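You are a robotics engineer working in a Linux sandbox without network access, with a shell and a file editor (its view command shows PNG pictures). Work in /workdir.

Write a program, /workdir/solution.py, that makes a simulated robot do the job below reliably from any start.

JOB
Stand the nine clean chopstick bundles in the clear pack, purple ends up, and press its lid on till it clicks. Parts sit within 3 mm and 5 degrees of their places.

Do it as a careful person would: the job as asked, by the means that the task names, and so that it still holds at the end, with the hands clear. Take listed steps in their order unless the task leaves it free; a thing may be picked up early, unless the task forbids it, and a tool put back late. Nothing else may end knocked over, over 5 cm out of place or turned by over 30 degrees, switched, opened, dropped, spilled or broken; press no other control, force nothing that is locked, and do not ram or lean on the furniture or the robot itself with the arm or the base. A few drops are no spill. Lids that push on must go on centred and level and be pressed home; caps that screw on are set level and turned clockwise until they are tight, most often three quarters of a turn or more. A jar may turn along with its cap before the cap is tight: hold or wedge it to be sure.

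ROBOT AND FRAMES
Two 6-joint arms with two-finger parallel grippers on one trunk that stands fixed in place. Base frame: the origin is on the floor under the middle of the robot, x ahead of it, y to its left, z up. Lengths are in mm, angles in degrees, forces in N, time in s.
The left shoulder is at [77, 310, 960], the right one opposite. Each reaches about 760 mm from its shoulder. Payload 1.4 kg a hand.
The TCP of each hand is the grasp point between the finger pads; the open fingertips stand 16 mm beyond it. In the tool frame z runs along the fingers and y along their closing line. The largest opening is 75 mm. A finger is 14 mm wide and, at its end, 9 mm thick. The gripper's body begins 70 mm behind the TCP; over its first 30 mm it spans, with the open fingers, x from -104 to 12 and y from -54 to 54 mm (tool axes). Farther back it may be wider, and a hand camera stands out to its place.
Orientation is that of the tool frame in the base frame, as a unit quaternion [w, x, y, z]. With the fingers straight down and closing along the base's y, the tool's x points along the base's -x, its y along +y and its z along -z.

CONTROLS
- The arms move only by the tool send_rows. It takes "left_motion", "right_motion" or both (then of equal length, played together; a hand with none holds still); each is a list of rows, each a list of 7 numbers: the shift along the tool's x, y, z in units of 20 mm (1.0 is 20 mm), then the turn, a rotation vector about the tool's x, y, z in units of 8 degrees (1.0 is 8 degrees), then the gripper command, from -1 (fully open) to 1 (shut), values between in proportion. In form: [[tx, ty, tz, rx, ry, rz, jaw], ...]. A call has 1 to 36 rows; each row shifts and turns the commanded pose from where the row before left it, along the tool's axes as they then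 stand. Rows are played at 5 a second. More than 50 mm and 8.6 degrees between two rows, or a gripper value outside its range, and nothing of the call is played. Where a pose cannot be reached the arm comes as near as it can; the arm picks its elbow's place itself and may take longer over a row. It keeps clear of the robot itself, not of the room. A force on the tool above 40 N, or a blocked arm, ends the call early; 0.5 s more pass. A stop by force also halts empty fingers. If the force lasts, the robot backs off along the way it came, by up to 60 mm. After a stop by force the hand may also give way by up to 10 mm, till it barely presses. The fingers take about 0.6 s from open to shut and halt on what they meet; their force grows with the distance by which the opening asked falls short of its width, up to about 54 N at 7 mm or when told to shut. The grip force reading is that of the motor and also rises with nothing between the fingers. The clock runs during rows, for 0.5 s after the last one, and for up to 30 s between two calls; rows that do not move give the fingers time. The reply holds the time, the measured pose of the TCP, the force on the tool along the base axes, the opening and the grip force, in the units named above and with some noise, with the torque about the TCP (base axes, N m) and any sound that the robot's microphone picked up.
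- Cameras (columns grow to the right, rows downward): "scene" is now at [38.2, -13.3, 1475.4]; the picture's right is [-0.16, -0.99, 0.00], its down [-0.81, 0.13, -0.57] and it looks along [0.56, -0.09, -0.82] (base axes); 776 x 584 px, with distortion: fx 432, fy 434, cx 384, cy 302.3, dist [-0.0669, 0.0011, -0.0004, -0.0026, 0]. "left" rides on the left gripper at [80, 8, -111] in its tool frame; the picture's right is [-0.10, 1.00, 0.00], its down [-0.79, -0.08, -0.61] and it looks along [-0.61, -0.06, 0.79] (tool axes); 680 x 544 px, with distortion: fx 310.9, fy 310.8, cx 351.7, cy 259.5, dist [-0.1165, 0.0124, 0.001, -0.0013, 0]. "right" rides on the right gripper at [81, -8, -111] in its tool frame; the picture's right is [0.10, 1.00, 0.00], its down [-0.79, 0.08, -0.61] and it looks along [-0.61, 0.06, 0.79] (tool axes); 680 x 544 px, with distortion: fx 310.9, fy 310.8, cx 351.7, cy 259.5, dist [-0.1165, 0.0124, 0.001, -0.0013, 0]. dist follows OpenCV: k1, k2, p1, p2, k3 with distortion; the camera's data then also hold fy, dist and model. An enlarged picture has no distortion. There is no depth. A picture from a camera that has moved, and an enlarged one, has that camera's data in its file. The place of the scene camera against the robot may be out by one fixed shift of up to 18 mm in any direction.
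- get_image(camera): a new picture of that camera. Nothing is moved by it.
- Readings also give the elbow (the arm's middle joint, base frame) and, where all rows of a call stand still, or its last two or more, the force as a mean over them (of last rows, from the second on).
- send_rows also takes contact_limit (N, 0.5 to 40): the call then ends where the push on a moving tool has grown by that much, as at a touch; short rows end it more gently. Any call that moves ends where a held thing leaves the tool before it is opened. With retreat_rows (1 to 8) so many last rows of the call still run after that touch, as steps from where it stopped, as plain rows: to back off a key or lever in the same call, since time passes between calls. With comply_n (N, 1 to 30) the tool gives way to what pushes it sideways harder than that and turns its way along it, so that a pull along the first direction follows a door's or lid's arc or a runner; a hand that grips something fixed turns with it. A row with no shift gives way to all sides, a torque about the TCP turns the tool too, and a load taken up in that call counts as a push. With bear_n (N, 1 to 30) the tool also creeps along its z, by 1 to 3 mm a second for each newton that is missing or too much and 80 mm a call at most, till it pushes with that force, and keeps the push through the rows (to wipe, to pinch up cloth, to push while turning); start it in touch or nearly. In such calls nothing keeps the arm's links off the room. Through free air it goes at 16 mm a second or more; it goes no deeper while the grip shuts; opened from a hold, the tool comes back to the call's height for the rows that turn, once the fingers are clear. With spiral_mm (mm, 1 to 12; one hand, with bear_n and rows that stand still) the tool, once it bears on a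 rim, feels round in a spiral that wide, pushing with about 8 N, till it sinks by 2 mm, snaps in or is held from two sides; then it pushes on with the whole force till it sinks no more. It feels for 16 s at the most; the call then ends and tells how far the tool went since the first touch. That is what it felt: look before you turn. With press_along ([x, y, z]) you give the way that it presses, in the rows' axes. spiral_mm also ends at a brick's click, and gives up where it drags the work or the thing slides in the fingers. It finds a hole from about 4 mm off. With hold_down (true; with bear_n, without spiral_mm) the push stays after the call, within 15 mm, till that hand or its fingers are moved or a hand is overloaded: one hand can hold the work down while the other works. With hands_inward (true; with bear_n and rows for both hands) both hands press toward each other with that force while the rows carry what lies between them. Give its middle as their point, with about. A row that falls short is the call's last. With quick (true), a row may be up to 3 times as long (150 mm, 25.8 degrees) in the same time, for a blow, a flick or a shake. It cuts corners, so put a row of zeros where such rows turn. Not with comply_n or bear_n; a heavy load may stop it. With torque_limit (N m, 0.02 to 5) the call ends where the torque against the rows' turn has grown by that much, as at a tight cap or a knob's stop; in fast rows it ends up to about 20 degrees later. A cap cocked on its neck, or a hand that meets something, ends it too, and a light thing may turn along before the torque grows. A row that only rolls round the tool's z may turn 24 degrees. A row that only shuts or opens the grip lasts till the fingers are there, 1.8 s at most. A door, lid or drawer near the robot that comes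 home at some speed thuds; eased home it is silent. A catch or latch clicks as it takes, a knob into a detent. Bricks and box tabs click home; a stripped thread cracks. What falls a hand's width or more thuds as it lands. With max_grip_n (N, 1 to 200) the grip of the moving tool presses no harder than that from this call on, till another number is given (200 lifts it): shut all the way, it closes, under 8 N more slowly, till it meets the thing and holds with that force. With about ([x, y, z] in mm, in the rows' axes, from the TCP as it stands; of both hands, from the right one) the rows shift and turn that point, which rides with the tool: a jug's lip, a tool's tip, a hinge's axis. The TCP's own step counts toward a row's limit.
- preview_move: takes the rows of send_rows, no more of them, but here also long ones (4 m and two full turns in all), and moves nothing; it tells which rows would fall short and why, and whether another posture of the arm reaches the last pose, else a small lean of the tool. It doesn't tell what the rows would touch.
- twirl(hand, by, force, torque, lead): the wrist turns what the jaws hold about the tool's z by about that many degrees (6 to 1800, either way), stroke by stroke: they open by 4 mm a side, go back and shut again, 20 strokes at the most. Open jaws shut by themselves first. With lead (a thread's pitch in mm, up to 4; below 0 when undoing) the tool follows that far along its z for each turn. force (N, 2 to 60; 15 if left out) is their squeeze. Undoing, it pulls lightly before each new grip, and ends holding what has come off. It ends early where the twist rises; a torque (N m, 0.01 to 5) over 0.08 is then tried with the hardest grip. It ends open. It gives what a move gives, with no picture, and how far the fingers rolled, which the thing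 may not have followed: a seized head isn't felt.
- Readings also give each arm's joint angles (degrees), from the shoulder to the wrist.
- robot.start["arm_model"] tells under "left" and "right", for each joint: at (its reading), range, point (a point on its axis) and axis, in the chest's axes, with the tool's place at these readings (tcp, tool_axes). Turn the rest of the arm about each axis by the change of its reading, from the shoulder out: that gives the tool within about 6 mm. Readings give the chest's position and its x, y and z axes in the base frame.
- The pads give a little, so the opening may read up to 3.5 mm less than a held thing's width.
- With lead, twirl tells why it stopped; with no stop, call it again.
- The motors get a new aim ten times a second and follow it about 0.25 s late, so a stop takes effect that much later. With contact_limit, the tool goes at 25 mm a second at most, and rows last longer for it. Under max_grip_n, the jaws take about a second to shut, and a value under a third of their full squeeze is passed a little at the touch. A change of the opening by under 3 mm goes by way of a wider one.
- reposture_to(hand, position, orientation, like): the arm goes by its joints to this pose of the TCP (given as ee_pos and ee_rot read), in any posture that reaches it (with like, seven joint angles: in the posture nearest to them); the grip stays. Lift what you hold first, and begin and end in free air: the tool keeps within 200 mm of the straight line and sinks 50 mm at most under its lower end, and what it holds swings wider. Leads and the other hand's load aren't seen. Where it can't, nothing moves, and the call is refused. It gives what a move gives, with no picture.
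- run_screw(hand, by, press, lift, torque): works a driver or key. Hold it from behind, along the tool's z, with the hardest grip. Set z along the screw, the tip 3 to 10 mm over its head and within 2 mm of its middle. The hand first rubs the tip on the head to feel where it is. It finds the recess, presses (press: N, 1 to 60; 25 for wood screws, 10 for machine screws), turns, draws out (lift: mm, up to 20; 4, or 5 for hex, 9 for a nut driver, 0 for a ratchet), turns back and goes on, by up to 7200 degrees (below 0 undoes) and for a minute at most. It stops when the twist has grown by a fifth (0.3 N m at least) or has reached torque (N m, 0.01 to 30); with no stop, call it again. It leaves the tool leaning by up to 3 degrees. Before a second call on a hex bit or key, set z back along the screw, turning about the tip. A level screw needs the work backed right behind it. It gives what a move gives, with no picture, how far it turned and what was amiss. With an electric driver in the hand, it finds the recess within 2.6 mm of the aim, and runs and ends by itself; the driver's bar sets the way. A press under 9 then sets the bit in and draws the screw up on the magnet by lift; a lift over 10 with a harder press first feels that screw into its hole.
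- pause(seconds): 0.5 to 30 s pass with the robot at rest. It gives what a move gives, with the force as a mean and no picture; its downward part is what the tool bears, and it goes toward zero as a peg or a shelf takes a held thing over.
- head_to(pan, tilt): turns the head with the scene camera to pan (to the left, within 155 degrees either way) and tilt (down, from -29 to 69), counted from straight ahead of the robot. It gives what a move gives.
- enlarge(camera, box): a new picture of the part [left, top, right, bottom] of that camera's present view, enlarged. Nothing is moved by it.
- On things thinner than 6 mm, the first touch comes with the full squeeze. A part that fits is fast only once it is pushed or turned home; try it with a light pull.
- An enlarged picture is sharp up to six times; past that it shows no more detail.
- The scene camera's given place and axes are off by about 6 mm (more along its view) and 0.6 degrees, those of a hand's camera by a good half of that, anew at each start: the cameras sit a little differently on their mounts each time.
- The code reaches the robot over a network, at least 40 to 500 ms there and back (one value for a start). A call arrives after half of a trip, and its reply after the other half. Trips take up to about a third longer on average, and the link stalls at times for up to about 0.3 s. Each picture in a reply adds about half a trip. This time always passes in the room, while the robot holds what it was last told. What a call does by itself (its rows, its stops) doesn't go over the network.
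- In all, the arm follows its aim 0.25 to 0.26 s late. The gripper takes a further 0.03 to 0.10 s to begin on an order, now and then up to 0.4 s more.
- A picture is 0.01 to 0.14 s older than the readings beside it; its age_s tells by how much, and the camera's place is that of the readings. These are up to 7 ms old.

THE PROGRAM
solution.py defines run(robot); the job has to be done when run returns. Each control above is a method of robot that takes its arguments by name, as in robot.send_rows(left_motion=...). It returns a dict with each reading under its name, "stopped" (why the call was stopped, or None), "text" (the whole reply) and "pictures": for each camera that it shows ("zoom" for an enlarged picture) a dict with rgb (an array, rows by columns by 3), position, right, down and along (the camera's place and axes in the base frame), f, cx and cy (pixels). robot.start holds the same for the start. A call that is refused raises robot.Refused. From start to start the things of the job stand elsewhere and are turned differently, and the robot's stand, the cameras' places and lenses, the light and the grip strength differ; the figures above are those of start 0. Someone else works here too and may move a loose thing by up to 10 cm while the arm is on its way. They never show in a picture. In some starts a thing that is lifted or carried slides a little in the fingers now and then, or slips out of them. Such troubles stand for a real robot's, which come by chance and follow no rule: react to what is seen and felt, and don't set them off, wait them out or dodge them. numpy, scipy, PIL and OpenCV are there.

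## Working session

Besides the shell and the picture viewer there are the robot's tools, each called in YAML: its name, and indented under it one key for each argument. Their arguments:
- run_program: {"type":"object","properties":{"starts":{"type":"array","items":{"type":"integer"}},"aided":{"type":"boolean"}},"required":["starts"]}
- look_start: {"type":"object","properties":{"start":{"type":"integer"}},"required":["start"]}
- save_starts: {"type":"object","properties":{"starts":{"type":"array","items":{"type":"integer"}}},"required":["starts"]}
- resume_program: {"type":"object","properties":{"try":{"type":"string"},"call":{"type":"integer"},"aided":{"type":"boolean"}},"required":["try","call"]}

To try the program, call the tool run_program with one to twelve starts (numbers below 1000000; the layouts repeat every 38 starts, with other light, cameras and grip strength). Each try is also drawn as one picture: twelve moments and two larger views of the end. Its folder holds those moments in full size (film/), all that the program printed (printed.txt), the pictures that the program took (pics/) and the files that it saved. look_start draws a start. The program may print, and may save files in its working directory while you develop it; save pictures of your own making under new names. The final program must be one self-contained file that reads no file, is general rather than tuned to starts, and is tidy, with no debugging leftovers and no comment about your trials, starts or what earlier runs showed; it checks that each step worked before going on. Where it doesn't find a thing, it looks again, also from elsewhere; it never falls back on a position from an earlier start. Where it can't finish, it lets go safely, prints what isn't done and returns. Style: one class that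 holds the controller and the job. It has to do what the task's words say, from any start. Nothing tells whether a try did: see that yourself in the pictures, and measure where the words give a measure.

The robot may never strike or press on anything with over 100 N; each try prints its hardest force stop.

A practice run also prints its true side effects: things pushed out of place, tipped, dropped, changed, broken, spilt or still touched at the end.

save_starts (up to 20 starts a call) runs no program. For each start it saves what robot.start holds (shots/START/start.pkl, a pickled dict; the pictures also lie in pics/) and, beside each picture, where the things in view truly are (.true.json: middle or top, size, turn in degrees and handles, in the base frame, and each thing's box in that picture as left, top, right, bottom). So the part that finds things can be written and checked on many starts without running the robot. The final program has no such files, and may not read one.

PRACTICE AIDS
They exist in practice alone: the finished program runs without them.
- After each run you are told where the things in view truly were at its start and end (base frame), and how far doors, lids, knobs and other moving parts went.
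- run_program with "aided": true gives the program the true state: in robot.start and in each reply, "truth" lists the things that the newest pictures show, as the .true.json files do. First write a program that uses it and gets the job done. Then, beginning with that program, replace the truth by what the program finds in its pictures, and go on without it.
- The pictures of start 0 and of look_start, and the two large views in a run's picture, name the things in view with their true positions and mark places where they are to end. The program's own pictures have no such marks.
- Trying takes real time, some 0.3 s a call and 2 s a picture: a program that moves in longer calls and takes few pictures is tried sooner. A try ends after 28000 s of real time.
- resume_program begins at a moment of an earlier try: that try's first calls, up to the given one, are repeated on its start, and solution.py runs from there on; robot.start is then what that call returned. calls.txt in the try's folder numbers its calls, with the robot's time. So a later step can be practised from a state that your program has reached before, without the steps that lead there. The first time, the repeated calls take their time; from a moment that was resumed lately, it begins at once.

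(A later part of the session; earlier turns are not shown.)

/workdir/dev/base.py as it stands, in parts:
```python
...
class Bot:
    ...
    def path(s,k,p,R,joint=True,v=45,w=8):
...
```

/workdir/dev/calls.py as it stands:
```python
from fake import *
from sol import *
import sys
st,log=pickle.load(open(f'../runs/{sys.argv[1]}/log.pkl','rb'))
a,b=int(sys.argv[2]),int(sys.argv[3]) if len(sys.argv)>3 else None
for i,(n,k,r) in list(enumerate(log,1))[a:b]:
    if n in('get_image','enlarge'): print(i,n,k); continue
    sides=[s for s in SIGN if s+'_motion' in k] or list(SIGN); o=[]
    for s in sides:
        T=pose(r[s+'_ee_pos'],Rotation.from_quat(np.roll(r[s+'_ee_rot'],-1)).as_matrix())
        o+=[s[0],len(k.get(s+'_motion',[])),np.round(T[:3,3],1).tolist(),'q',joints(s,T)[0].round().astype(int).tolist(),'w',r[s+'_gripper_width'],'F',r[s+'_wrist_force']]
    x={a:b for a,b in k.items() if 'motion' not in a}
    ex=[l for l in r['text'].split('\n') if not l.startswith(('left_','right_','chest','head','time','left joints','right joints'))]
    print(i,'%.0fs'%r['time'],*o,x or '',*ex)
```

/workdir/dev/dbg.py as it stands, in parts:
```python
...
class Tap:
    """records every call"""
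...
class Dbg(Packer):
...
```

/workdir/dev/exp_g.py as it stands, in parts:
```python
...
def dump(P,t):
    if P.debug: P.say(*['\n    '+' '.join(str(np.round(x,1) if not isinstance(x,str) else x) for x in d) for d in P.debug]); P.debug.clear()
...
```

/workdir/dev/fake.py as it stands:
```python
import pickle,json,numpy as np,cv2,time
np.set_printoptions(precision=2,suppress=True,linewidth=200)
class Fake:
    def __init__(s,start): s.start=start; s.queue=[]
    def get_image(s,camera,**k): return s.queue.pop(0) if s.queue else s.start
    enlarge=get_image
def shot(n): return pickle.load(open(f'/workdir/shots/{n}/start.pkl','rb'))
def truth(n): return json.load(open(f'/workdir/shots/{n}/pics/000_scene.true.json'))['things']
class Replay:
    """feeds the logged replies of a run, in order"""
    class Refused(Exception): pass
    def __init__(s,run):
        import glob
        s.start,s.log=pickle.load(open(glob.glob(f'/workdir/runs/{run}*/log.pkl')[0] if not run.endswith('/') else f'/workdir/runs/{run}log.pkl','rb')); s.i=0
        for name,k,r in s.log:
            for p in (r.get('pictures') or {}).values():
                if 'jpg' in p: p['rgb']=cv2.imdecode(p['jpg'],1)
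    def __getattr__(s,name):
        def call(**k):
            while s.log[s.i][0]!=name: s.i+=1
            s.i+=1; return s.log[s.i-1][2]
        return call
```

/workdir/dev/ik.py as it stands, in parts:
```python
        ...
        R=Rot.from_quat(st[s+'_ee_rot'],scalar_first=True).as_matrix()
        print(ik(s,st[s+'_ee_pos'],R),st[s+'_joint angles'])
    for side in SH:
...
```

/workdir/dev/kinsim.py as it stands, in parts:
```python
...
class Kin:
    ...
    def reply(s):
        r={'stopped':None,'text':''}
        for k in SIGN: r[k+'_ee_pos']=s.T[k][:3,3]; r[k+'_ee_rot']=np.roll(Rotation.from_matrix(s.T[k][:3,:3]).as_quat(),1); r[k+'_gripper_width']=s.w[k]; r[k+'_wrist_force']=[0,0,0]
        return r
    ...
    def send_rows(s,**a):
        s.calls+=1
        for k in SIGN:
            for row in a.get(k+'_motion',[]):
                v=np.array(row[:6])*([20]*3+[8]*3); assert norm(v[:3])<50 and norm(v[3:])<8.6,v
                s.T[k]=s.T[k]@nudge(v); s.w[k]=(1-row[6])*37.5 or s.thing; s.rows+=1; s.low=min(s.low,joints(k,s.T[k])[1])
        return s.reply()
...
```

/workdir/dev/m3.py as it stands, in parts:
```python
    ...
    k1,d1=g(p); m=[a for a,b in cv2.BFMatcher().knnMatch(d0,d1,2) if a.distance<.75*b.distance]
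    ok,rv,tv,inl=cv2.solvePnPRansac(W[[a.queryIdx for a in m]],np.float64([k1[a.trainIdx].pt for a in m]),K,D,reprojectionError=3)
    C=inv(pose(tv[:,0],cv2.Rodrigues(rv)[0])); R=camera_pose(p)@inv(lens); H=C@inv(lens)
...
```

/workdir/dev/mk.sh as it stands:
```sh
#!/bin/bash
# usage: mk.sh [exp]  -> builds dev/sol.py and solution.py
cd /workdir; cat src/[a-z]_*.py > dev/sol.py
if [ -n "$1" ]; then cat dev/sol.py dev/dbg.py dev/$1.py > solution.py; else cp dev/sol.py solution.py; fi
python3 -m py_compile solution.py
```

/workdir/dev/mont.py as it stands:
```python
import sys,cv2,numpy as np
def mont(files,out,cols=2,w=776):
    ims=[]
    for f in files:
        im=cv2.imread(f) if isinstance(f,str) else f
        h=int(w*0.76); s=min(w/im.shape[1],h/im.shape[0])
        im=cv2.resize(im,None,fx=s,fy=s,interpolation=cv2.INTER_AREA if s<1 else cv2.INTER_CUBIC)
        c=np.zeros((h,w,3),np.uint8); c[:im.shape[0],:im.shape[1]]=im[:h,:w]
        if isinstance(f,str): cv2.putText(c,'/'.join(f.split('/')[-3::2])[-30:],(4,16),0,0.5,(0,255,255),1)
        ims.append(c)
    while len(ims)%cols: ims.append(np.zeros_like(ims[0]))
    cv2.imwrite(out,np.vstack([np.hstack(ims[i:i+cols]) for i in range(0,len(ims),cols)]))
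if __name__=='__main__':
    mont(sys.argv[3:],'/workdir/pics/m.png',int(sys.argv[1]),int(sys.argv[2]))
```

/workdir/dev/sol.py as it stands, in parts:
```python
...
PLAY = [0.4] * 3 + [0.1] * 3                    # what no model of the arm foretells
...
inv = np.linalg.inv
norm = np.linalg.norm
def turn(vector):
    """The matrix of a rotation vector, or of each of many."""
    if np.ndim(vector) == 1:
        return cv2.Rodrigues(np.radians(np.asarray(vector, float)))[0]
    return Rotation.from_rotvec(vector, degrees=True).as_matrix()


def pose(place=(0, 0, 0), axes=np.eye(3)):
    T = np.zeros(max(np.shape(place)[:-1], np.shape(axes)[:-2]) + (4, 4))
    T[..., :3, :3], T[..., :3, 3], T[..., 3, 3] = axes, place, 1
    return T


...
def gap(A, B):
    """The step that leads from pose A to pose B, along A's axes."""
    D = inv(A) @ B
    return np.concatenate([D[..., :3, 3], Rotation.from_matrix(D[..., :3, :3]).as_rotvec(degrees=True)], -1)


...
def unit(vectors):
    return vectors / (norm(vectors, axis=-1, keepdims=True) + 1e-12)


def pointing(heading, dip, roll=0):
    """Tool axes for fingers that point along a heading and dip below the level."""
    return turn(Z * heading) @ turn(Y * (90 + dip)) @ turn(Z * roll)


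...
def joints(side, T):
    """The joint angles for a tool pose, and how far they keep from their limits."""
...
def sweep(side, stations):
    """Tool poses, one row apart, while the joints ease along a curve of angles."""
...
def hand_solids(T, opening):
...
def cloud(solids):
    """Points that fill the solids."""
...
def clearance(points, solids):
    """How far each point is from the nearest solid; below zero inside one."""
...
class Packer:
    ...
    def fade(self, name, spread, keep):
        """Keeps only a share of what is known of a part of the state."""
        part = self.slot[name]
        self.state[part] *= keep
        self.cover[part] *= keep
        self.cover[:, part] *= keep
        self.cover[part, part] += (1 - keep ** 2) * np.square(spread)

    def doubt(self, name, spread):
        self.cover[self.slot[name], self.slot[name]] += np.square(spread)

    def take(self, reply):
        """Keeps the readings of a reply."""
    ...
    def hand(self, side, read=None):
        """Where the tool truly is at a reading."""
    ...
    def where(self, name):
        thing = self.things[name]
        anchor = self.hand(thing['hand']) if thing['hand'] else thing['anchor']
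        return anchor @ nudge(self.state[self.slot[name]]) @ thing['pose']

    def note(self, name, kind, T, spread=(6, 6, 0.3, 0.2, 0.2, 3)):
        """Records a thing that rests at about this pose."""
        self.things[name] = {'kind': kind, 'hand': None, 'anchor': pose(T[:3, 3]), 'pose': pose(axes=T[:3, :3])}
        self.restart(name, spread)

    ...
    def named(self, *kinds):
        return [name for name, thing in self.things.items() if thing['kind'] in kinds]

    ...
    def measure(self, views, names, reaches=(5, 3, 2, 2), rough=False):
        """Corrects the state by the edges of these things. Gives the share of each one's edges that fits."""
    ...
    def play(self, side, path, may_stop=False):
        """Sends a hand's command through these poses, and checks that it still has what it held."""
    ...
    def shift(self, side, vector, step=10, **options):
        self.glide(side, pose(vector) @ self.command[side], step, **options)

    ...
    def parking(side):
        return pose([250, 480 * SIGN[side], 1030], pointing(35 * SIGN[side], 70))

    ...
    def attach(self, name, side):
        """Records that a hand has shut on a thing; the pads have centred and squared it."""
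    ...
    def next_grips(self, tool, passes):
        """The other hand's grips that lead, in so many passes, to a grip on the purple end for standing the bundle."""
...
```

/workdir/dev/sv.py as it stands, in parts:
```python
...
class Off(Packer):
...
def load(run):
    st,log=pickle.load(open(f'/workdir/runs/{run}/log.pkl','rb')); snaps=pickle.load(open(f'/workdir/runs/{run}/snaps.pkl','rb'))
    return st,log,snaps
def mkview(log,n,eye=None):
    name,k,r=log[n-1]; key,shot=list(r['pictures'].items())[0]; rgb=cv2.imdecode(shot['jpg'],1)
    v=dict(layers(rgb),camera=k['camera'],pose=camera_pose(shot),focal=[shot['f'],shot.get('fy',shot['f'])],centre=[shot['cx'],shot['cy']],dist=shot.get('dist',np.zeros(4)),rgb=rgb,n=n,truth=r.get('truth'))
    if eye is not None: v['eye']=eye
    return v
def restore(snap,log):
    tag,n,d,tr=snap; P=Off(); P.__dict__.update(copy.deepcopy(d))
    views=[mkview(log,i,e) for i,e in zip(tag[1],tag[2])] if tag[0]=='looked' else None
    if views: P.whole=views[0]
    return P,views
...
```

```bash
cd /workdir/dev; export OMP_NUM_THREADS=1 OPENBLAS_NUM_THREADS=1; python3 rm.py 028_start23 409;  python3 rm.py 028_start23 423; python3 calls.py 028_start23 388 403 | cut -c1-130; python3 mont.py 3 560 ../runs/028_start23/o_{398,406,408,420,422,436}.jpg
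```

```text
pack [387.5   47.05 740.19] 6
2 [ 484.  259. 1028.] [ 11.  23.  78.  58. -51.  20.] hand-static 141 arm-static 278 hand-other 14 arm-other 122
4 [ 493.  242. 1016.] [  8.  24.  80.  51. -50.  16.] hand-static 125 arm-static 258 hand-other 14 arm-other 102
5 [ 498.  233. 1010.] [  7.  24.  81.  49. -50.  14.] hand-static 117 arm-static 248 hand-other 15 arm-other 93
pack [387.5   47.05 740.19] 6
2 [ 481.  259. 1022.] [ 13.  22.  85.  50. -60.  22.] hand-static 140 arm-static 279 hand-other 13 arm-other 122
4 [ 491.  239. 1013.] [ 10.  22.  88.  42. -59.  17.] hand-static 122 arm-static 259 hand-other 14 arm-other 102
5 [ 496.  230. 1008.] [  9.  22.  89.  38. -58.  14.] hand-static 114 arm-static 249 hand-other 14 arm-other 92
389 get_image {'camera': 'left'}
390 928s l 4 [332.1, 338.0, 791.4] q [6, 18, 130, 24, 1, 8] w 37.6 F [-0.6, 0.2, 0.5] 
391 928s l 1 [330.7, 338.4, 785.9] q [6, 19, 130, 23, 2, 8] w 37.6 F [0.2, -0.5, 0.0] 
392 930s l 4 [331.3, 339.3, 758.0] q [6, 24, 132, 16, 2, 8] w 37.6 F [-0.7, -0.6, 0.2] 
393 931s l 3 [331.2, 339.2, 758.0] q [6, 24, 132, 16, 2, 8] w 24.9 F [-0.7, 0.2, 0.8] 
394 933s l 4 [325.2, 338.6, 817.2] q [6, 14, 128, 32, 2, 8] w 24.9 F [0.6, -0.7, -0.8] 
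395 938s l 14 [342.8, 269.7, 904.6] q [18, -2, 135, 28, -50, 26] w 24.9 F [0.2, 0.6, -0.7] 
396 enlarge {'camera': 'scene', 'box': [149, 286, 278, 383]}
397 945s r 26 [403.0, 203.9, 993.3] q [51, 35, 76, 10, 7, 48] w 59.9 F [-0.5, -0.6, -0.3] 
398 get_image {'camera': 'right'}
399 948s r 5 [432.6, 248.7, 970.3] q [51, 50, 58, 13, 7, 48] w 59.9 F [-1.0, -2.1, -1.3] 
400 949s r 1 [430.0, 249.9, 965.5] q [52, 50, 59, 12, 7, 49] w 59.9 F [-0.3, -0.3, 0.0] 
401 951s r 3 [429.6, 248.9, 964.3] q [51, 50, 59, 13, 7, 49] w 24.2 F [0.4, 0.3, 1.1] 
402 952s l 3 [343.5, 268.7, 906.4] q [18, -2, 134, 28, -51, 26] w 54.8 F [0.1, -0.1, -0.2] 
403 953s l 3 [316.7, 305.9, 937.8] q [28, -4, 128, 50, -53, 43] w 54.8 F [0.1, -0.1, -0.1] 
```

View /workdir/pics/m.png

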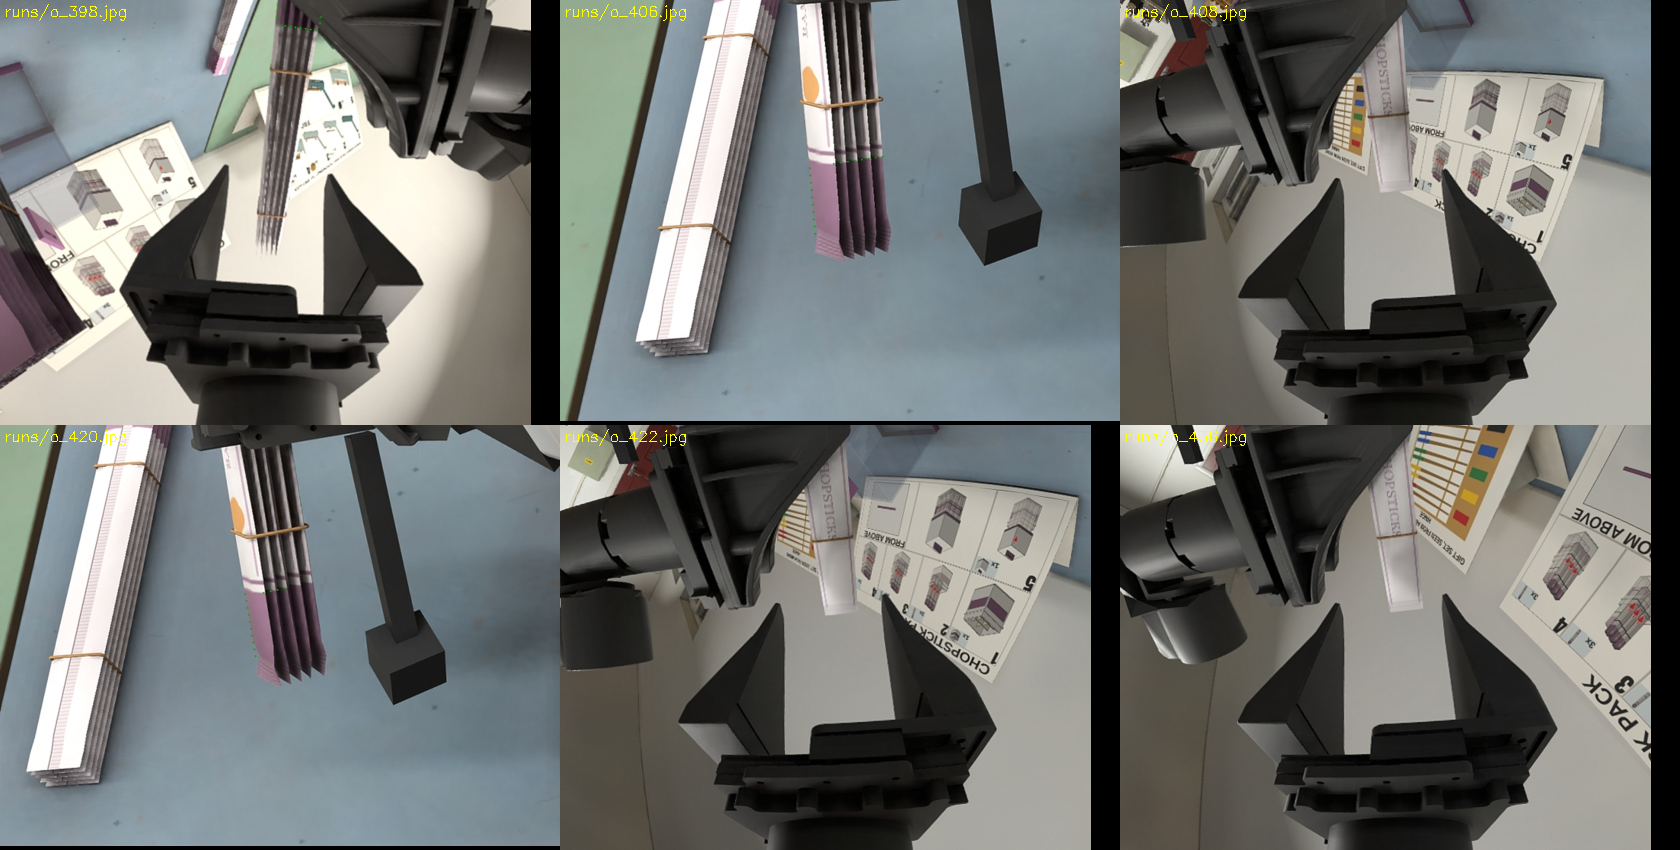

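```bash
cd /workdir/dev; export OMP_NUM_THREADS=1 OPENBLAS_NUM_THREADS=1; awk '$1>=470 && $1<=680' ../runs/028_start23/notes.txt | cut -c1-150 | grep -v "\] ck"; python3 calls.py 028_start23 495 520 | cut -c1-130
```

```text
475 measure ['right', 'scene'] bundle 3 ba8 bo7 cu4 fo0 to7 moved [-0.4 -2.4 -0.4 -1.9  0.1 -0.2]
493 measure ['right', 'scene'] bundle 3 ba8 bo8 cu4 fo0 to7 moved [-0.3 -5.1 -0.3 -3.2  0.1 -0.1]
511 measure ['right', 'scene'] bundle 3 ba7 bo7 cu3 fo0 to7 moved [-0.2 -4.1 -0.2 -2.2  0.1 -0.1]
511 measure ['right', 'scene'] bundle 3 ba7 bo7 cu4 fo0 to7 moved [-0.2 -4.1 -0.2 -2.2  0.1 -0.1]
529 measure ['right', 'scene'] bundle 3 ba7 bo7 cu5 fo0 to7 moved [-0.2 -2.7 -0.4 -1.6  0.1 -0.1]
547 measure ['right', 'scene'] bundle 3 ba7 bo8 cu3 fo0 to7 moved [-0.2 -4.7 -0.2 -2.6  0.1 -0.1]
547 measure ['right', 'scene'] bundle 3 ba7 bo8 cu3 fo0 to7 moved [-0.2 -4.7 -0.2 -2.7  0.1 -0.1]
565 measure ['right', 'scene'] bundle 3 ba7 bo8 cu3 fo0 to7 moved [-0.2 -3.4 -0.1 -2.2  0.  -0.1]
565 measure ['right', 'scene'] bundle 3 ba7 bo8 cu3 fo0 to7 moved [-0.2 -3.4 -0.  -2.3  0.  -0.1]
583 measure ['right', 'scene'] bundle 3 ba8 bo6 cu5 fo0 to7 moved [-0.2 -3.3 -0.1 -1.5  0.1  0. ]
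583 measure ['right', 'scene'] bundle 3 ba8 bo6 cu5 fo0 to7 moved [-0.2 -3.3 -0.1 -1.5  0.1  0. ]
601 measure ['right', 'scene'] bundle 3 ba9 bo8 cu4 fo0 to7 moved [-0.2 -3.8 -0.5 -2.1  0.  -0.1]
619 measure ['right', 'scene'] bundle 3 ba9 bo8 cu4 fo0 to7 moved [-0.1 -2.9 -0.2 -1.6  0.  -0.1]
635 >>> Setback: the bundle does not go into its cell.
665     bundle 3 bundle [ -18.7 -114.3   12. ] z [100.  -4.  -0.]
665     lid lid [167.9  23.4  -0.1] z [ -0.   0. 100.]
665     bundle 9 spoilt [  47.6 -171.7   12.3] z [-100.    0.    0.]
665 surveyed 3 + 6
680 measure ['right', 'scene'] bundle 3 ba7 cu5 to2 moved [-0.1  2.3 -0.8 -1.  -0.1  0. ]
680 measure ['right', 'scene'] bundle 3 ba7 cu4 to3 moved [-0.1  3.4 -1.  -0.3 -0.   0. ]
496 1123s r 2 [359.3, 71.1, 1132.7] q [34, 6, 104, -12, 58, -5] w 24.1 F [-0.5, -0.9, -0.6] 
497 1124s r 2 [360.3, 70.9, 1133.5] q [34, 6, 104, -13, 58, -5] w 24.1 F [0.6, 0.0, 0.3] 
498 1125s r 3 [358.4, 69.5, 1120.7] q [34, 6, 107, -15, 58, -5] w 24.1 F [0.6, 0.2, -0.8] 
499 1126s r 2 [358.2, 69.6, 1118.3] q [34, 6, 107, -16, 58, -5] w 24.1 F [1.0, 0.3, -1.4] 
500 1127s r 2 [357.7, 69.1, 1113.8] q [34, 6, 108, -17, 58, -5] w 24.1 F [0.0, 0.7, 0.7] 
501 1128s r 2 [357.6, 69.3, 1112.1] q [34, 6, 109, -18, 58, -5] w 24.1 F [0.3, -0.3, -0.1] 
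502 1129s r 2 [357.5, 68.9, 1109.4] q [34, 6, 110, -20, 58, -5] w 24.1 F [0.7, -0.1, 0.7] 
503 1130s r 3 [354.9, 69.1, 1109.3] q [34, 5, 111, -22, 58, -4] w 24.1 F [-0.1, 0.9, 1.5] 
504 1131s r 3 [351.9, 67.8, 1109.2] q [34, 5, 113, -24, 58, -4] w 24.1 F [1.7, -0.7, 3.6] 
505 1132s r 3 [348.4, 65.2, 1108.9] q [34, 4, 115, -27, 58, -4] w 24.1 F [1.4, 0.3, 4.1] 
506 1133s r 3 [344.7, 62.6, 1108.6] q [34, 3, 117, -29, 58, -4] w 24.1 F [0.8, -0.2, 3.9] 
507 1136s r 9 [336.6, 59.7, 1107.0] q [34, 2, 121, -37, 59, -2] w 24.1 F [-1.5, -0.9, 9.4] 
508 1138s r 6 [336.3, 57.3, 1106.7] q [34, 1, 115, -19, 58, -4] w 24.1 F [0.0, -0.4, -1.5] 
509 1140s r 10 [354.1, -45.8, 1147.8] q [18, -12, 117, -8, 65, -6] w 24.1 F [0.1, -0.1, -1.0] 
510 enlarge {'camera': 'scene', 'box': [307, 191, 473, 316]}
511 get_image {'camera': 'right'}
512 1146s r 10 [348.8, 65.1, 1135.9] q [34, 3, 108, -17, 58, -1] w 24.1 F [-1.0, -0.2, -0.7] 
513 1148s r 5 [356.9, 73.4, 1130.8] q [34, 6, 106, -18, 58, -1] w 24.1 F [0.0, -0.2, -0.6] 
514 1149s r 2 [359.0, 74.5, 1129.7] q [34, 6, 106, -19, 58, -1] w 24.1 F [-0.8, 0.5, -0.4] 
515 1150s r 2 [358.7, 74.6, 1128.6] q [34, 6, 107, -20, 58, -1] w 24.1 F [0.9, -0.2, 0.5] 
516 1151s r 3 [356.9, 73.4, 1119.0] q [34, 6, 109, -21, 58, -1] w 24.1 F [-0.3, 0.4, -1.0] 
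517 1152s r 2 [357.0, 73.1, 1117.8] q [34, 6, 109, -22, 58, -1] w 24.1 F [-0.4, 0.1, 0.1] 
518 1153s r 2 [356.1, 72.9, 1113.4] q [34, 6, 110, -23, 58, -1] w 24.1 F [0.1, 0.0, 0.5] 
519 1154s r 2 [355.4, 72.7, 1109.6] q [34, 6, 111, -25, 58, -1] w 24.1 F [0.2, -0.8, -1.3] 
520 1155s r 2 [354.2, 74.1, 1109.1] q [35, 6, 112, -27, 58, -1] w 24.1 F [0.1, -1.2, 2.0] 
```

```bash
cd /workdir/dev; python3 mont.py 3 600 ../runs/028_start23/o_{456,457,511,510,618,619}.jpg; python3 calls.py 028_start23 456 475 | cut -c1-130
```

```text
457 get_image {'camera': 'right'}
458 1072s r 10 [347.3, 69.7, 1144.8] q [36, 4, 97, 3, 56, -11] w 24.1 F [-1.2, -1.3, -1.4] 
459 1073s r 4 [354.6, 72.9, 1139.0] q [35, 6, 97, 3, 56, -11] w 24.1 F [-0.6, -0.1, 0.0] 
460 1074s r 3 [358.3, 74.5, 1135.8] q [35, 7, 97, 2, 56, -11] w 24.1 F [-1.4, -0.7, -0.7] 
461 1075s r 2 [359.3, 75.4, 1136.4] q [35, 7, 97, 1, 56, -11] w 24.1 F [1.9, 0.6, 0.5] 
462 1076s r 3 [358.9, 73.1, 1124.4] q [35, 7, 99, 0, 56, -11] w 24.1 F [2.3, -0.1, 0.3] 
463 1077s r 2 [358.9, 73.3, 1121.9] q [35, 7, 100, -2, 56, -11] w 24.1 F [0.4, 0.7, -0.8] 
464 1078s r 2 [358.6, 72.9, 1115.7] q [35, 7, 101, -3, 57, -11] w 24.1 F [0.4, 0.1, 0.4] 
465 1079s r 2 [358.1, 72.9, 1111.1] q [35, 7, 102, -4, 57, -11] w 24.1 F [0.8, 0.5, 0.5] 
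466 1080s r 2 [357.3, 74.3, 1109.5] q [35, 7, 103, -6, 56, -11] w 24.1 F [0.7, 0.4, 0.4] 
467 1081s r 2 [356.1, 75.1, 1109.4] q [35, 7, 104, -8, 57, -11] w 24.1 F [1.1, 0.2, 2.8] 
468 1082s r 3 [352.7, 72.6, 1109.6] q [35, 5, 106, -9, 56, -11] w 24.1 F [0.7, 0.6, 3.1] 
469 1084s r 3 [348.9, 70.2, 1109.2] q [35, 4, 108, -11, 56, -11] w 24.1 F [1.3, 0.6, 3.5] 
470 1085s r 3 [345.6, 67.6, 1109.0] q [35, 3, 110, -14, 56, -10] w 24.1 F [0.3, 0.0, 4.0] 
471 1087s r 9 [337.7, 64.8, 1107.4] q [35, 2, 115, -21, 58, -9] w 24.1 F [-1.1, -1.2, 8.2] 
472 1089s r 6 [334.8, 60.6, 1112.9] q [35, 2, 108, -4, 57, -11] w 24.1 F [-1.2, 0.5, -0.9] 
473 1092s r 10 [353.9, -41.3, 1141.9] q [20, -10, 111, 8, 62, -14] w 24.1 F [1.5, 0.9, -0.3] 
474 enlarge {'camera': 'scene', 'box': [306, 194, 471, 319]}
475 get_image {'camera': 'right'}
```

View /workdir/pics/m.png

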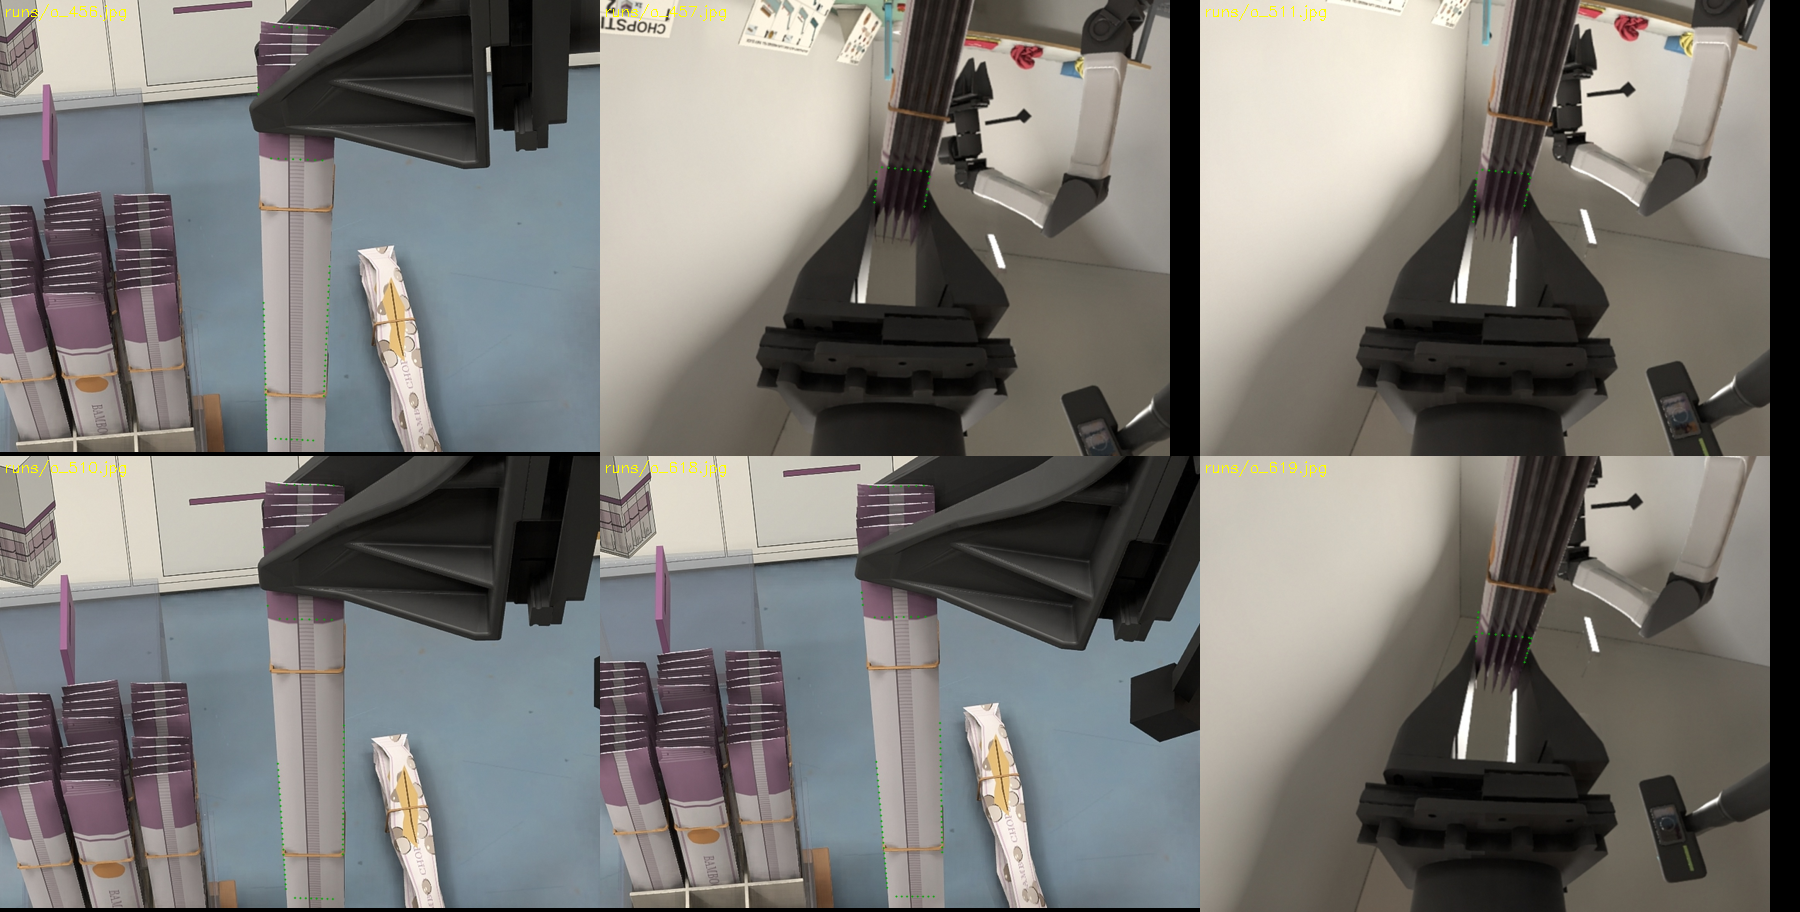

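```bash
cd /workdir/dev; export OMP_NUM_THREADS=1 OPENBLAS_NUM_THREADS=1; cat > tl.py <<'E'
from sv import *
def readpose(r,s): return pose(r[s+'_ee_pos'],Rotation.from_quat(np.roll(r[s+'_ee_rot'],-1)).as_matrix())
for run in sys.argv[1:]:
    st,log,snaps=load(run); last=None; P,_=restore(snaps[-1],log); s=P.filler
    for n,(name,k,r) in enumerate(log,1):
        if s+'_ee_pos' in r: last=r
        if name=='enlarge' and last:
            T=P.hand(s,readpose(last,s))
            for t in r.get('truth') or []:
                if t['name']=='chopstick bundle' and t['centre'][2]>990 and t['tilt']<12 and norm(T[:2,3]-t['centre'][:2])<40 and last[s+'_gripper_width']<30:
                    print(run,n,'w',last[s+'_gripper_width'],'c-tcp',(t['centre']-T[:3,3]).round(1),'toolx',(T[:3,0]*57.3).round(1),{a:b for a,b in t.items() if a in('tilt','yaw')})
E
python3 tl.py 028_start23; python3 - <<'E'
import sys; sys.path.insert(0,'/workdir/dev')
from sv import *
st,log,snaps=load('028_start23'); print([t for t in log[455][2]['truth'] if t['centre'][2]>990])
E
```

```text
028_start23 59 w 23.7 c-tcp [ -2.6   4.9 -97.6] toolx [ -1.6  -8.3 -56.7] {'yaw': -98.0, 'tilt': 2}
028_start23 97 w 24.2 c-tcp [  -2.     5.  -101.9] toolx [ -1.7  -7.3 -56.8] {'yaw': 82.0, 'tilt': 1}
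028_start23 190 w 23.8 c-tcp [  -5.9    3.4 -100.1] toolx [ -2.2  -8.  -56.7] {'yaw': -98.0, 'tilt': 2}
028_start23 295 w 23.9 c-tcp [  -4.1    1.8 -103.4] toolx [ -2.6  -8.4 -56.6] {'yaw': -98.0, 'tilt': 1}
028_start23 333 w 24.3 c-tcp [  -2.2    6.8 -100.3] toolx [ -1.3  -7.7 -56.8] {'yaw': 81.0, 'tilt': 2}
028_start23 369 w 24.1 c-tcp [  -4.9    0.9 -102.3] toolx [ -1.9  -8.3 -56.7] {'yaw': -99.0, 'tilt': 2}
028_start23 456 w 24.0 c-tcp [ -11.5    2.6 -102.3] toolx [ -2.3  -8.7 -56.6] {'yaw': -99.0, 'tilt': 5}
028_start23 474 w 24.1 c-tcp [  -9.5    0.4 -102. ] toolx [ -0.9  -8.6 -56.6] {'yaw': -98.0, 'tilt': 4}
028_start23 492 w 24.1 c-tcp [ -12.7   -2.  -102.4] toolx [ -1.4  -7.  -56.9] {'yaw': -98.0, 'tilt': 6}
028_start23 510 w 24.1 c-tcp [  -9.     2.8 -102.9] toolx [  0.8  -3.1 -57.2] {'yaw': -98.0, 'tilt': 4}
028_start23 528 w 24.1 c-tcp [  -8.9    3.2 -102.8] toolx [  0.8  -1.  -57.3] {'yaw': -97.0, 'tilt': 4}
028_start23 546 w 24.1 c-tcp [  -9.     0.9 -103. ] toolx [  1.    0.4 -57.3] {'yaw': -97.0, 'tilt': 4}
028_start23 564 w 24.1 c-tcp [ -10.9    0.1 -103.8] toolx [  0.1   2.3 -57.3] {'yaw': -97.0, 'tilt': 5}
028_start23 582 w 24.1 c-tcp [  -8.1    4.2 -104.2] toolx [  1.8   5.4 -57. ] {'yaw': -96.0, 'tilt': 3}
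028_start23 600 w 23.8 c-tcp [ -11.1    0.9 -103.5] toolx [  0.7   5.8 -57. ] {'yaw': -96.0, 'tilt': 5}
028_start23 618 w 23.8 c-tcp [ -12.2    1.3 -103.8] toolx [  0.1   7.8 -56.8] {'yaw': -96.0, 'tilt': 6}
028_start23 689 w 24.0 c-tcp [  -5.2    2.1 -100.9] toolx [ -1.7  -8.3 -56.7] {'yaw': 82.0, 'tilt': 2}
028_start23 741 w 23.9 c-tcp [ -2.9   5.8 -98.4] toolx [ -1.6  -8.1 -56.7] {'yaw': 82.0, 'tilt': 1}
028_start23 834 w 24.1 c-tcp [  -4.5    2.6 -102.1] toolx [ -1.5  -8.2 -56.7] {'yaw': -97.0, 'tilt': 1}
[{'name': 'chopstick bundle', 'centre': [342.0, -43.0, 1031.0], 'size': [26.0, 25.0, 240.0], 'yaw': -99.0, 'tilt': 5, 'foot_top_z': [910.0, 1152.0]}]
```

```bash
cd /workdir/dev; export OMP_NUM_THREADS=1 OPENBLAS_NUM_THREADS=1; cat ../runs/02[678]*/notes.txt | grep -o "fo[0-9]" | sort | uniq -c | tr '\n' ' '; cat > fh.py <<'E'
from sv import *
from multiprocessing import Pool
import glob
def variant(P,name,views,rz,spreads,pen,stop):
    state,cover,results=P.state,P.cover,[]
    for spread in spreads:
        P.state,P.cover=state.copy(),cover.copy(); P.doubt(name,[spread,0,spread,0,0.8*spread,rz*spread])
        sh=P.measure(views,[name],(6,4,3,2),rough=True)[name]; results.append((np.mean(list(sh.values()) or 1)-spread/pen,P.state,P.cover,sh,spread))
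        if stop(results[-1][0],sh): break
    v,P.state,P.cover,sh,sp=max(results,key=lambda r:r[0]); return sh,sp
V={'old':(0,(3,14),60,lambda v,s:v>.5),'rz':(.25,(3,14),60,lambda v,s:v>.5),'rz.4':(.4,(3,10),80,lambda v,s:v>.65)}
def one(run):
    st,log,snaps=load(run); last={}; out=[]
    tp=[t['centre'] for e in log for t in e[2].get('truth') or [] if t['name']=='clear pack']
    for n,(name,k,r) in enumerate(log[:-1],1):
        if 'left_ee_pos' in r and name=='send_rows': last=r
        if name!='enlarge' or not last or log[n][0]!='get_image': continue
        S=[s for s in snaps if s[0][0]=='surveyed' and s[1]<n]
        if not S: continue
        s=S[-1][2]['filler']
        if log[n][1]['camera']!=s or last[s+'_gripper_width']>30: continue
        t=[t for t in r.get('truth') or [] if t['name']=='chopstick bundle' and t['centre'][2]>990 and t['tilt']<12]
        if not t: continue
        e={}
        for key,a in V.items():
            P,_=restore(S[-1],log); P.take(last); P.searching=False
            for x in P.named('bundle'): del P.things[x]
            H=P.hand(s); g=pose(Z*104,np.c_[-Z,np.cross(Y,-Z),Y]@turn(Y*P.tilt)); T=H@inv(g)
            T=pose(H[:3,3])@pose(axes=Rotation.align_vectors([unit(Z-H[:3,1]*H[2,1])],[T[:3,2]])[0].as_matrix())@pose(-H[:3,3])@T
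            P.note('b','bundle',T); P.attach('b',s); P.fade(s+' play',PLAY,0); P.doubt('b',[1,0,2,0,0,0])
            sh,sp=variant(P,'b',[mkview(log,n+1),mkview(log,n)],*a)
            off=np.r_[P.where('pack')[:2,3]-tp[0][:2],0]; e[key]=((P.where('b')[:3,3]-off-t[0]['centre']),sh,sp)
        out.append((run,n,t[0]['tilt'],e))
    return out
if __name__=='__main__':
    D=sum(Pool(2).map(one,[r.split('/')[-1] for a in sys.argv[1:] for r in sorted(glob.glob('../runs/'+a+'*'))],1),[]); pickle.dump(D,open('/tmp/fh.pkl','wb'))
    for key in V:
        E=[]
        for run in {d[0] for d in D}:
            e=np.array([d[3][key][0] for d in D if d[0]==run and d[2]<4]); E+=list(e-np.median(e,0))
        print(key,len(E),'sd',np.std(E,0).round(2),'max',np.abs(E).max(0).round(1),'foot ok',np.mean([d[3][key][1].get('foot',0)>.4 for d in D]).round(2),'wide',np.mean([d[3][key][2]>3 for d in D]).round(2))
    for d in D:
        if d[2]>=4: print(d[:3],[(k,v[0].round().tolist(),round(v[1].get('foot',-1),1)) for k,v in d[3].items()])
E
time python3 fh.py 028 027 | sed 's/np.float64//g'
```

```text
     64 fo0       3 fo1       2 fo2       3 fo3       2 fo5       8 fo6       5 fo7       3 fo8      63 fo9 old 100 sd [1.47 0.63 0.78] max [7.3 4.5 2.4] foot ok 0.62 wide 0.04
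rz 100 sd [1.11 0.62 0.77] max [5.2 4.4 2. ] foot ok 0.76 wide 0.08
rz.4 100 sd [0.84 0.44 0.76] max [3.6 2.5 2. ] foot ok 0.81 wide 0.15
('028_start21', 521, 4) [('old', [-1.0, 1.0, -2.0], (1.0)), ('rz', [-1.0, 1.0, -2.0], (1.0)), ('rz.4', [-1.0, 1.0, -2.0], (1.0))]
('028_start23', 456, 5) [('old', [7.0, -1.0, -3.0], (0.0)), ('rz', [7.0, -1.0, -3.0], (0.0)), ('rz.4', [1.0, -0.0, -3.0], -1)]
('028_start23', 474, 4) [('old', [7.0, -1.0, -4.0], (0.0)), ('rz', [7.0, -1.0, -4.0], (0.0)), ('rz.4', [3.0, -1.0, -4.0], -1)]
('028_start23', 492, 6) [('old', [9.0, -1.0, -4.0], (0.0)), ('rz', [8.0, -1.0, -4.0], (0.0)), ('rz.4', [5.0, -1.0, -4.0], -1)]
('028_start23', 510, 4) [('old', [9.0, -2.0, -4.0], (0.0)), ('rz', [8.0, -2.0, -5.0], (0.0)), ('rz.4', [3.0, -2.0, -4.0], -1)]
('028_start23', 528, 4) [('old', [8.0, -1.0, -4.0], (0.0)), ('rz', [3.0, -1.0, -4.0], -1), ('rz.4', [2.0, -1.0, -4.0], -1)]
('028_start23', 546, 4) [('old', [8.0, -1.0, -4.0], (0.0)), ('rz', [3.0, -1.0, -5.0], -1), ('rz.4', [3.0, -1.0, -5.0], -1)]
('028_start23', 564, 5) [('old', [8.0, -1.0, -3.0], (0.0)), ('rz', [3.0, -1.0, -4.0], -1), ('rz.4', [3.0, -1.0, -4.0], -1)]
('028_start23', 600, 5) [('old', [8.0, -1.0, -4.0], (0.0)), ('rz', [3.0, -1.0, -5.0], -1), ('rz.4', [3.0, -1.0, -5.0], -1)]
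('028_start23', 618, 6) [('old', [8.0, -1.0, -4.0], (0.0)), ('rz', [1.0, -1.0, -4.0], -1), ('rz.4', [1.0, -1.0, -4.0], -1)]
('028_start26', 500, 11) [('old', [1.0, -0.0, -3.0], (1.0)), ('rz', [1.0, -0.0, -3.0], (1.0)), ('rz.4', [1.0, -0.0, -3.0], (1.0))]
('027_start0', 232, 5) [('old', [0.0, -4.0, -1.0], (1.0)), ('rz', [0.0, -4.0, -1.0], (1.0)), ('rz.4', [1.0, 1.0, -3.0], (1.0))]
('027_start33', 246, 4) [('old', [-3.0, 0.0, -2.0], (0.1)), ('rz', [-2.0, 0.0, -2.0], (0.2)), ('rz.4', [0.0, -0.0, -2.0], (1.0))]
real	6m5.262s
user	10m43.263s
sys	0m27.517s
```

```bash
cd /workdir/dev; export OMP_NUM_THREADS=1 OPENBLAS_NUM_THREADS=1; cp -r ../src src_028; sed -i "s/^V=.*/V={'rz.6':(.6,(3,10),80,lambda v,s:v>.65),'rz.5s':(.5,(4,12),80,lambda v,s:v>.5)}/" fh.py; (python3 fh.py 028 027 | sed 's/np.float64//g' > /tmp/fh2.txt 2>&1 &) ; sleep 5; cat > ng.py <<'E'
from sv import *
P=Off(); 
for P.tilt in (2,8):
  for along in range(-100,101,20):
    o=[]
    for roll,way,tilt in itertools.product((0,90),(1,-1),(0,20,44)):
        tool=pose(Z*along,turn(Z*roll))@pose(X*8,np.c_[way*Z,way*Y,-X]@turn(Y*-tilt))
        c=lambda g,t:clearance(cloud(hand_solids(g,60)),hand_solids(t,26)).min()
        G=list(P.next_grips(tool,1))
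        if G: o.append('1:%d'%max(c(g,tool) for g in G)); continue
        best=[min(c(g,tool),c(h,g),max(c(k,h) for k in P.next_grips(h,1))) for g in itertools.islice(P.next_grips(tool,3),40) for h in P.next_grips(g,2)]
        o.append('3:%d'%max(best,default=-1))
    print(P.tilt,along,' '.join(o))
  break
E
time python3 ng.py
```

```text
2 -100 1:115 1:77 1:33 1:79 1:98 1:118 1:134 1:89 1:41 1:111 1:136 1:139
2 -80 1:101 1:58 3:28 1:76 1:88 1:103 1:120 1:73 1:26 1:95 1:123 1:125
2 -60 1:86 1:41 3:28 1:62 1:82 1:90 1:108 1:60 3:28 1:81 1:110 1:112
2 -40 1:72 1:26 3:29 1:46 1:77 1:81 1:98 1:52 3:29 1:70 1:92 1:102
2 -20 1:63 1:22 3:45 1:34 1:64 1:75 1:91 1:51 3:45 1:51 1:75 1:95
2 0 1:59 1:21 3:46 1:26 1:44 1:74 1:89 1:51 1:14 1:34 1:60 1:78
2 20 1:59 1:22 3:46 3:46 1:26 1:56 1:69 1:57 1:25 1:23 1:48 1:58
2 40 1:49 1:24 3:46 3:46 1:14 1:36 1:49 1:43 1:28 1:21 1:28 1:40
2 60 3:46 3:46 3:46 3:46 3:46 3:25 3:46 3:46 3:46 3:46 3:46 3:25
2 80 3:46 3:46 3:46 3:46 3:46 3:27 3:46 3:46 3:46 3:46 3:46 3:27
2 100 3:46 3:46 3:46 3:46 3:46 3:32 3:46 3:46 3:46 3:46 3:46 3:32
real	5m46.411s
user	3m22.430s
sys	0m0.444s
```

```bash
cd /workdir/dev; cat > exp_p.py <<'E'

def run(robot):
    t=Tap(robot); P=Dbg(t); side='right'
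    def res(tag): print(tag,'cmd->read',gap(P.command[side],P.read[side]),'t',P.reply['time'])
    def sync():
        q=np.roll(Rotation.from_matrix(P.read[side][:3,:3]).as_quat(),1); P.command[side]=P.read[side]
        P.take(t.reposture_to(hand=side,position=P.read[side][:3,3].tolist(),orientation=q.tolist(),like=P.reply[side+'_joint angles'])); print(P.reply['text'][-300:])
    print([k for k in robot.start])
    def go(T): P.play(side,sweep(side,[joints(side,x)[0] for x in (P.command[side],T)])+[T]*2,may_stop=True)
    go(P.parking(side)); res('park')
    A=pose([420,-420,800],pointing(0,80)); go(A); res('A')
    P.take(t.send_rows(right_motion=[[0,0,0.5,0,0,0,-1]]*12,contact_limit=12)); print(P.reply['stopped']); P.command[side]=P.read[side]
    P.shift(side,Z*80); res('up'); go(P.parking(side)); res('park after stop')
    sync(); res('sync'); go(A); res('A'); go(P.parking(side)); res('park after sync')
    P.take(t.send_rows(right_motion=[[0,0,0,0.6,0.3,0,-1]])); go(A); res('A off'); sync(); res('sync'); go(A); res('A'); go(P.parking(side)); res('park')
    print(t.preview_move(right_motion=[[0,0,0.1,0,0,0,-1]])['text'])
E
./mk.sh exp_p; sleep 100; cat /tmp/fh2.txt
```

```text
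rz.6 100 sd [0.83 0.37 0.74] max [3.1 1.1 1.9] foot ok 0.81 wide 0.13
rz.5s 100 sd [0.85 0.52 0.72] max [3.8 3.6 1.9] foot ok 0.81 wide 1.0
('028_start21', 521, 4) [('rz.6', [-1.0, 1.0, -2.0], (1.0)), ('rz.5s', [-1.0, 1.0, -2.0], (1.0))]
('028_start23', 456, 5) [('rz.6', [3.0, -1.0, -3.0], -1), ('rz.5s', [3.0, -1.0, -3.0], -1)]
('028_start23', 474, 4) [('rz.6', [3.0, -1.0, -4.0], -1), ('rz.5s', [3.0, -1.0, -4.0], -1)]
('028_start23', 492, 6) [('rz.6', [5.0, -1.0, -4.0], -1), ('rz.5s', [6.0, -1.0, -4.0], (0.0))]
('028_start23', 510, 4) [('rz.6', [3.0, -2.0, -5.0], -1), ('rz.5s', [4.0, -2.0, -4.0], -1)]
('028_start23', 528, 4) [('rz.6', [2.0, -1.0, -5.0], -1), ('rz.5s', [5.0, -1.0, -4.0], (0.0))]
('028_start23', 546, 4) [('rz.6', [5.0, -1.0, -4.0], (0.0)), ('rz.5s', [5.0, -1.0, -5.0], (0.0))]
('028_start23', 564, 5) [('rz.6', [3.0, -1.0, -4.0], -1), ('rz.5s', [3.0, -1.0, -4.0], -1)]
('028_start23', 600, 5) [('rz.6', [2.0, -1.0, -5.0], -1), ('rz.5s', [5.0, -1.0, -4.0], (0.0))]
('028_start23', 618, 6) [('rz.6', [0.0, -1.0, -4.0], -1), ('rz.5s', [4.0, -1.0, -5.0], (0.0))]
('028_start26', 500, 11) [('rz.6', [1.0, -0.0, -3.0], (1.0)), ('rz.5s', [1.0, -0.0, -3.0], (1.0))]
('027_start0', 232, 5) [('rz.6', [1.0, 1.0, -4.0], (1.0)), ('rz.5s', [1.0, -3.0, -1.0], (1.0))]
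('027_start33', 246, 4) [('rz.6', [0.0, -0.0, -2.0], (1.0)), ('rz.5s', [0.0, -0.0, -2.0], (1.0))]
```

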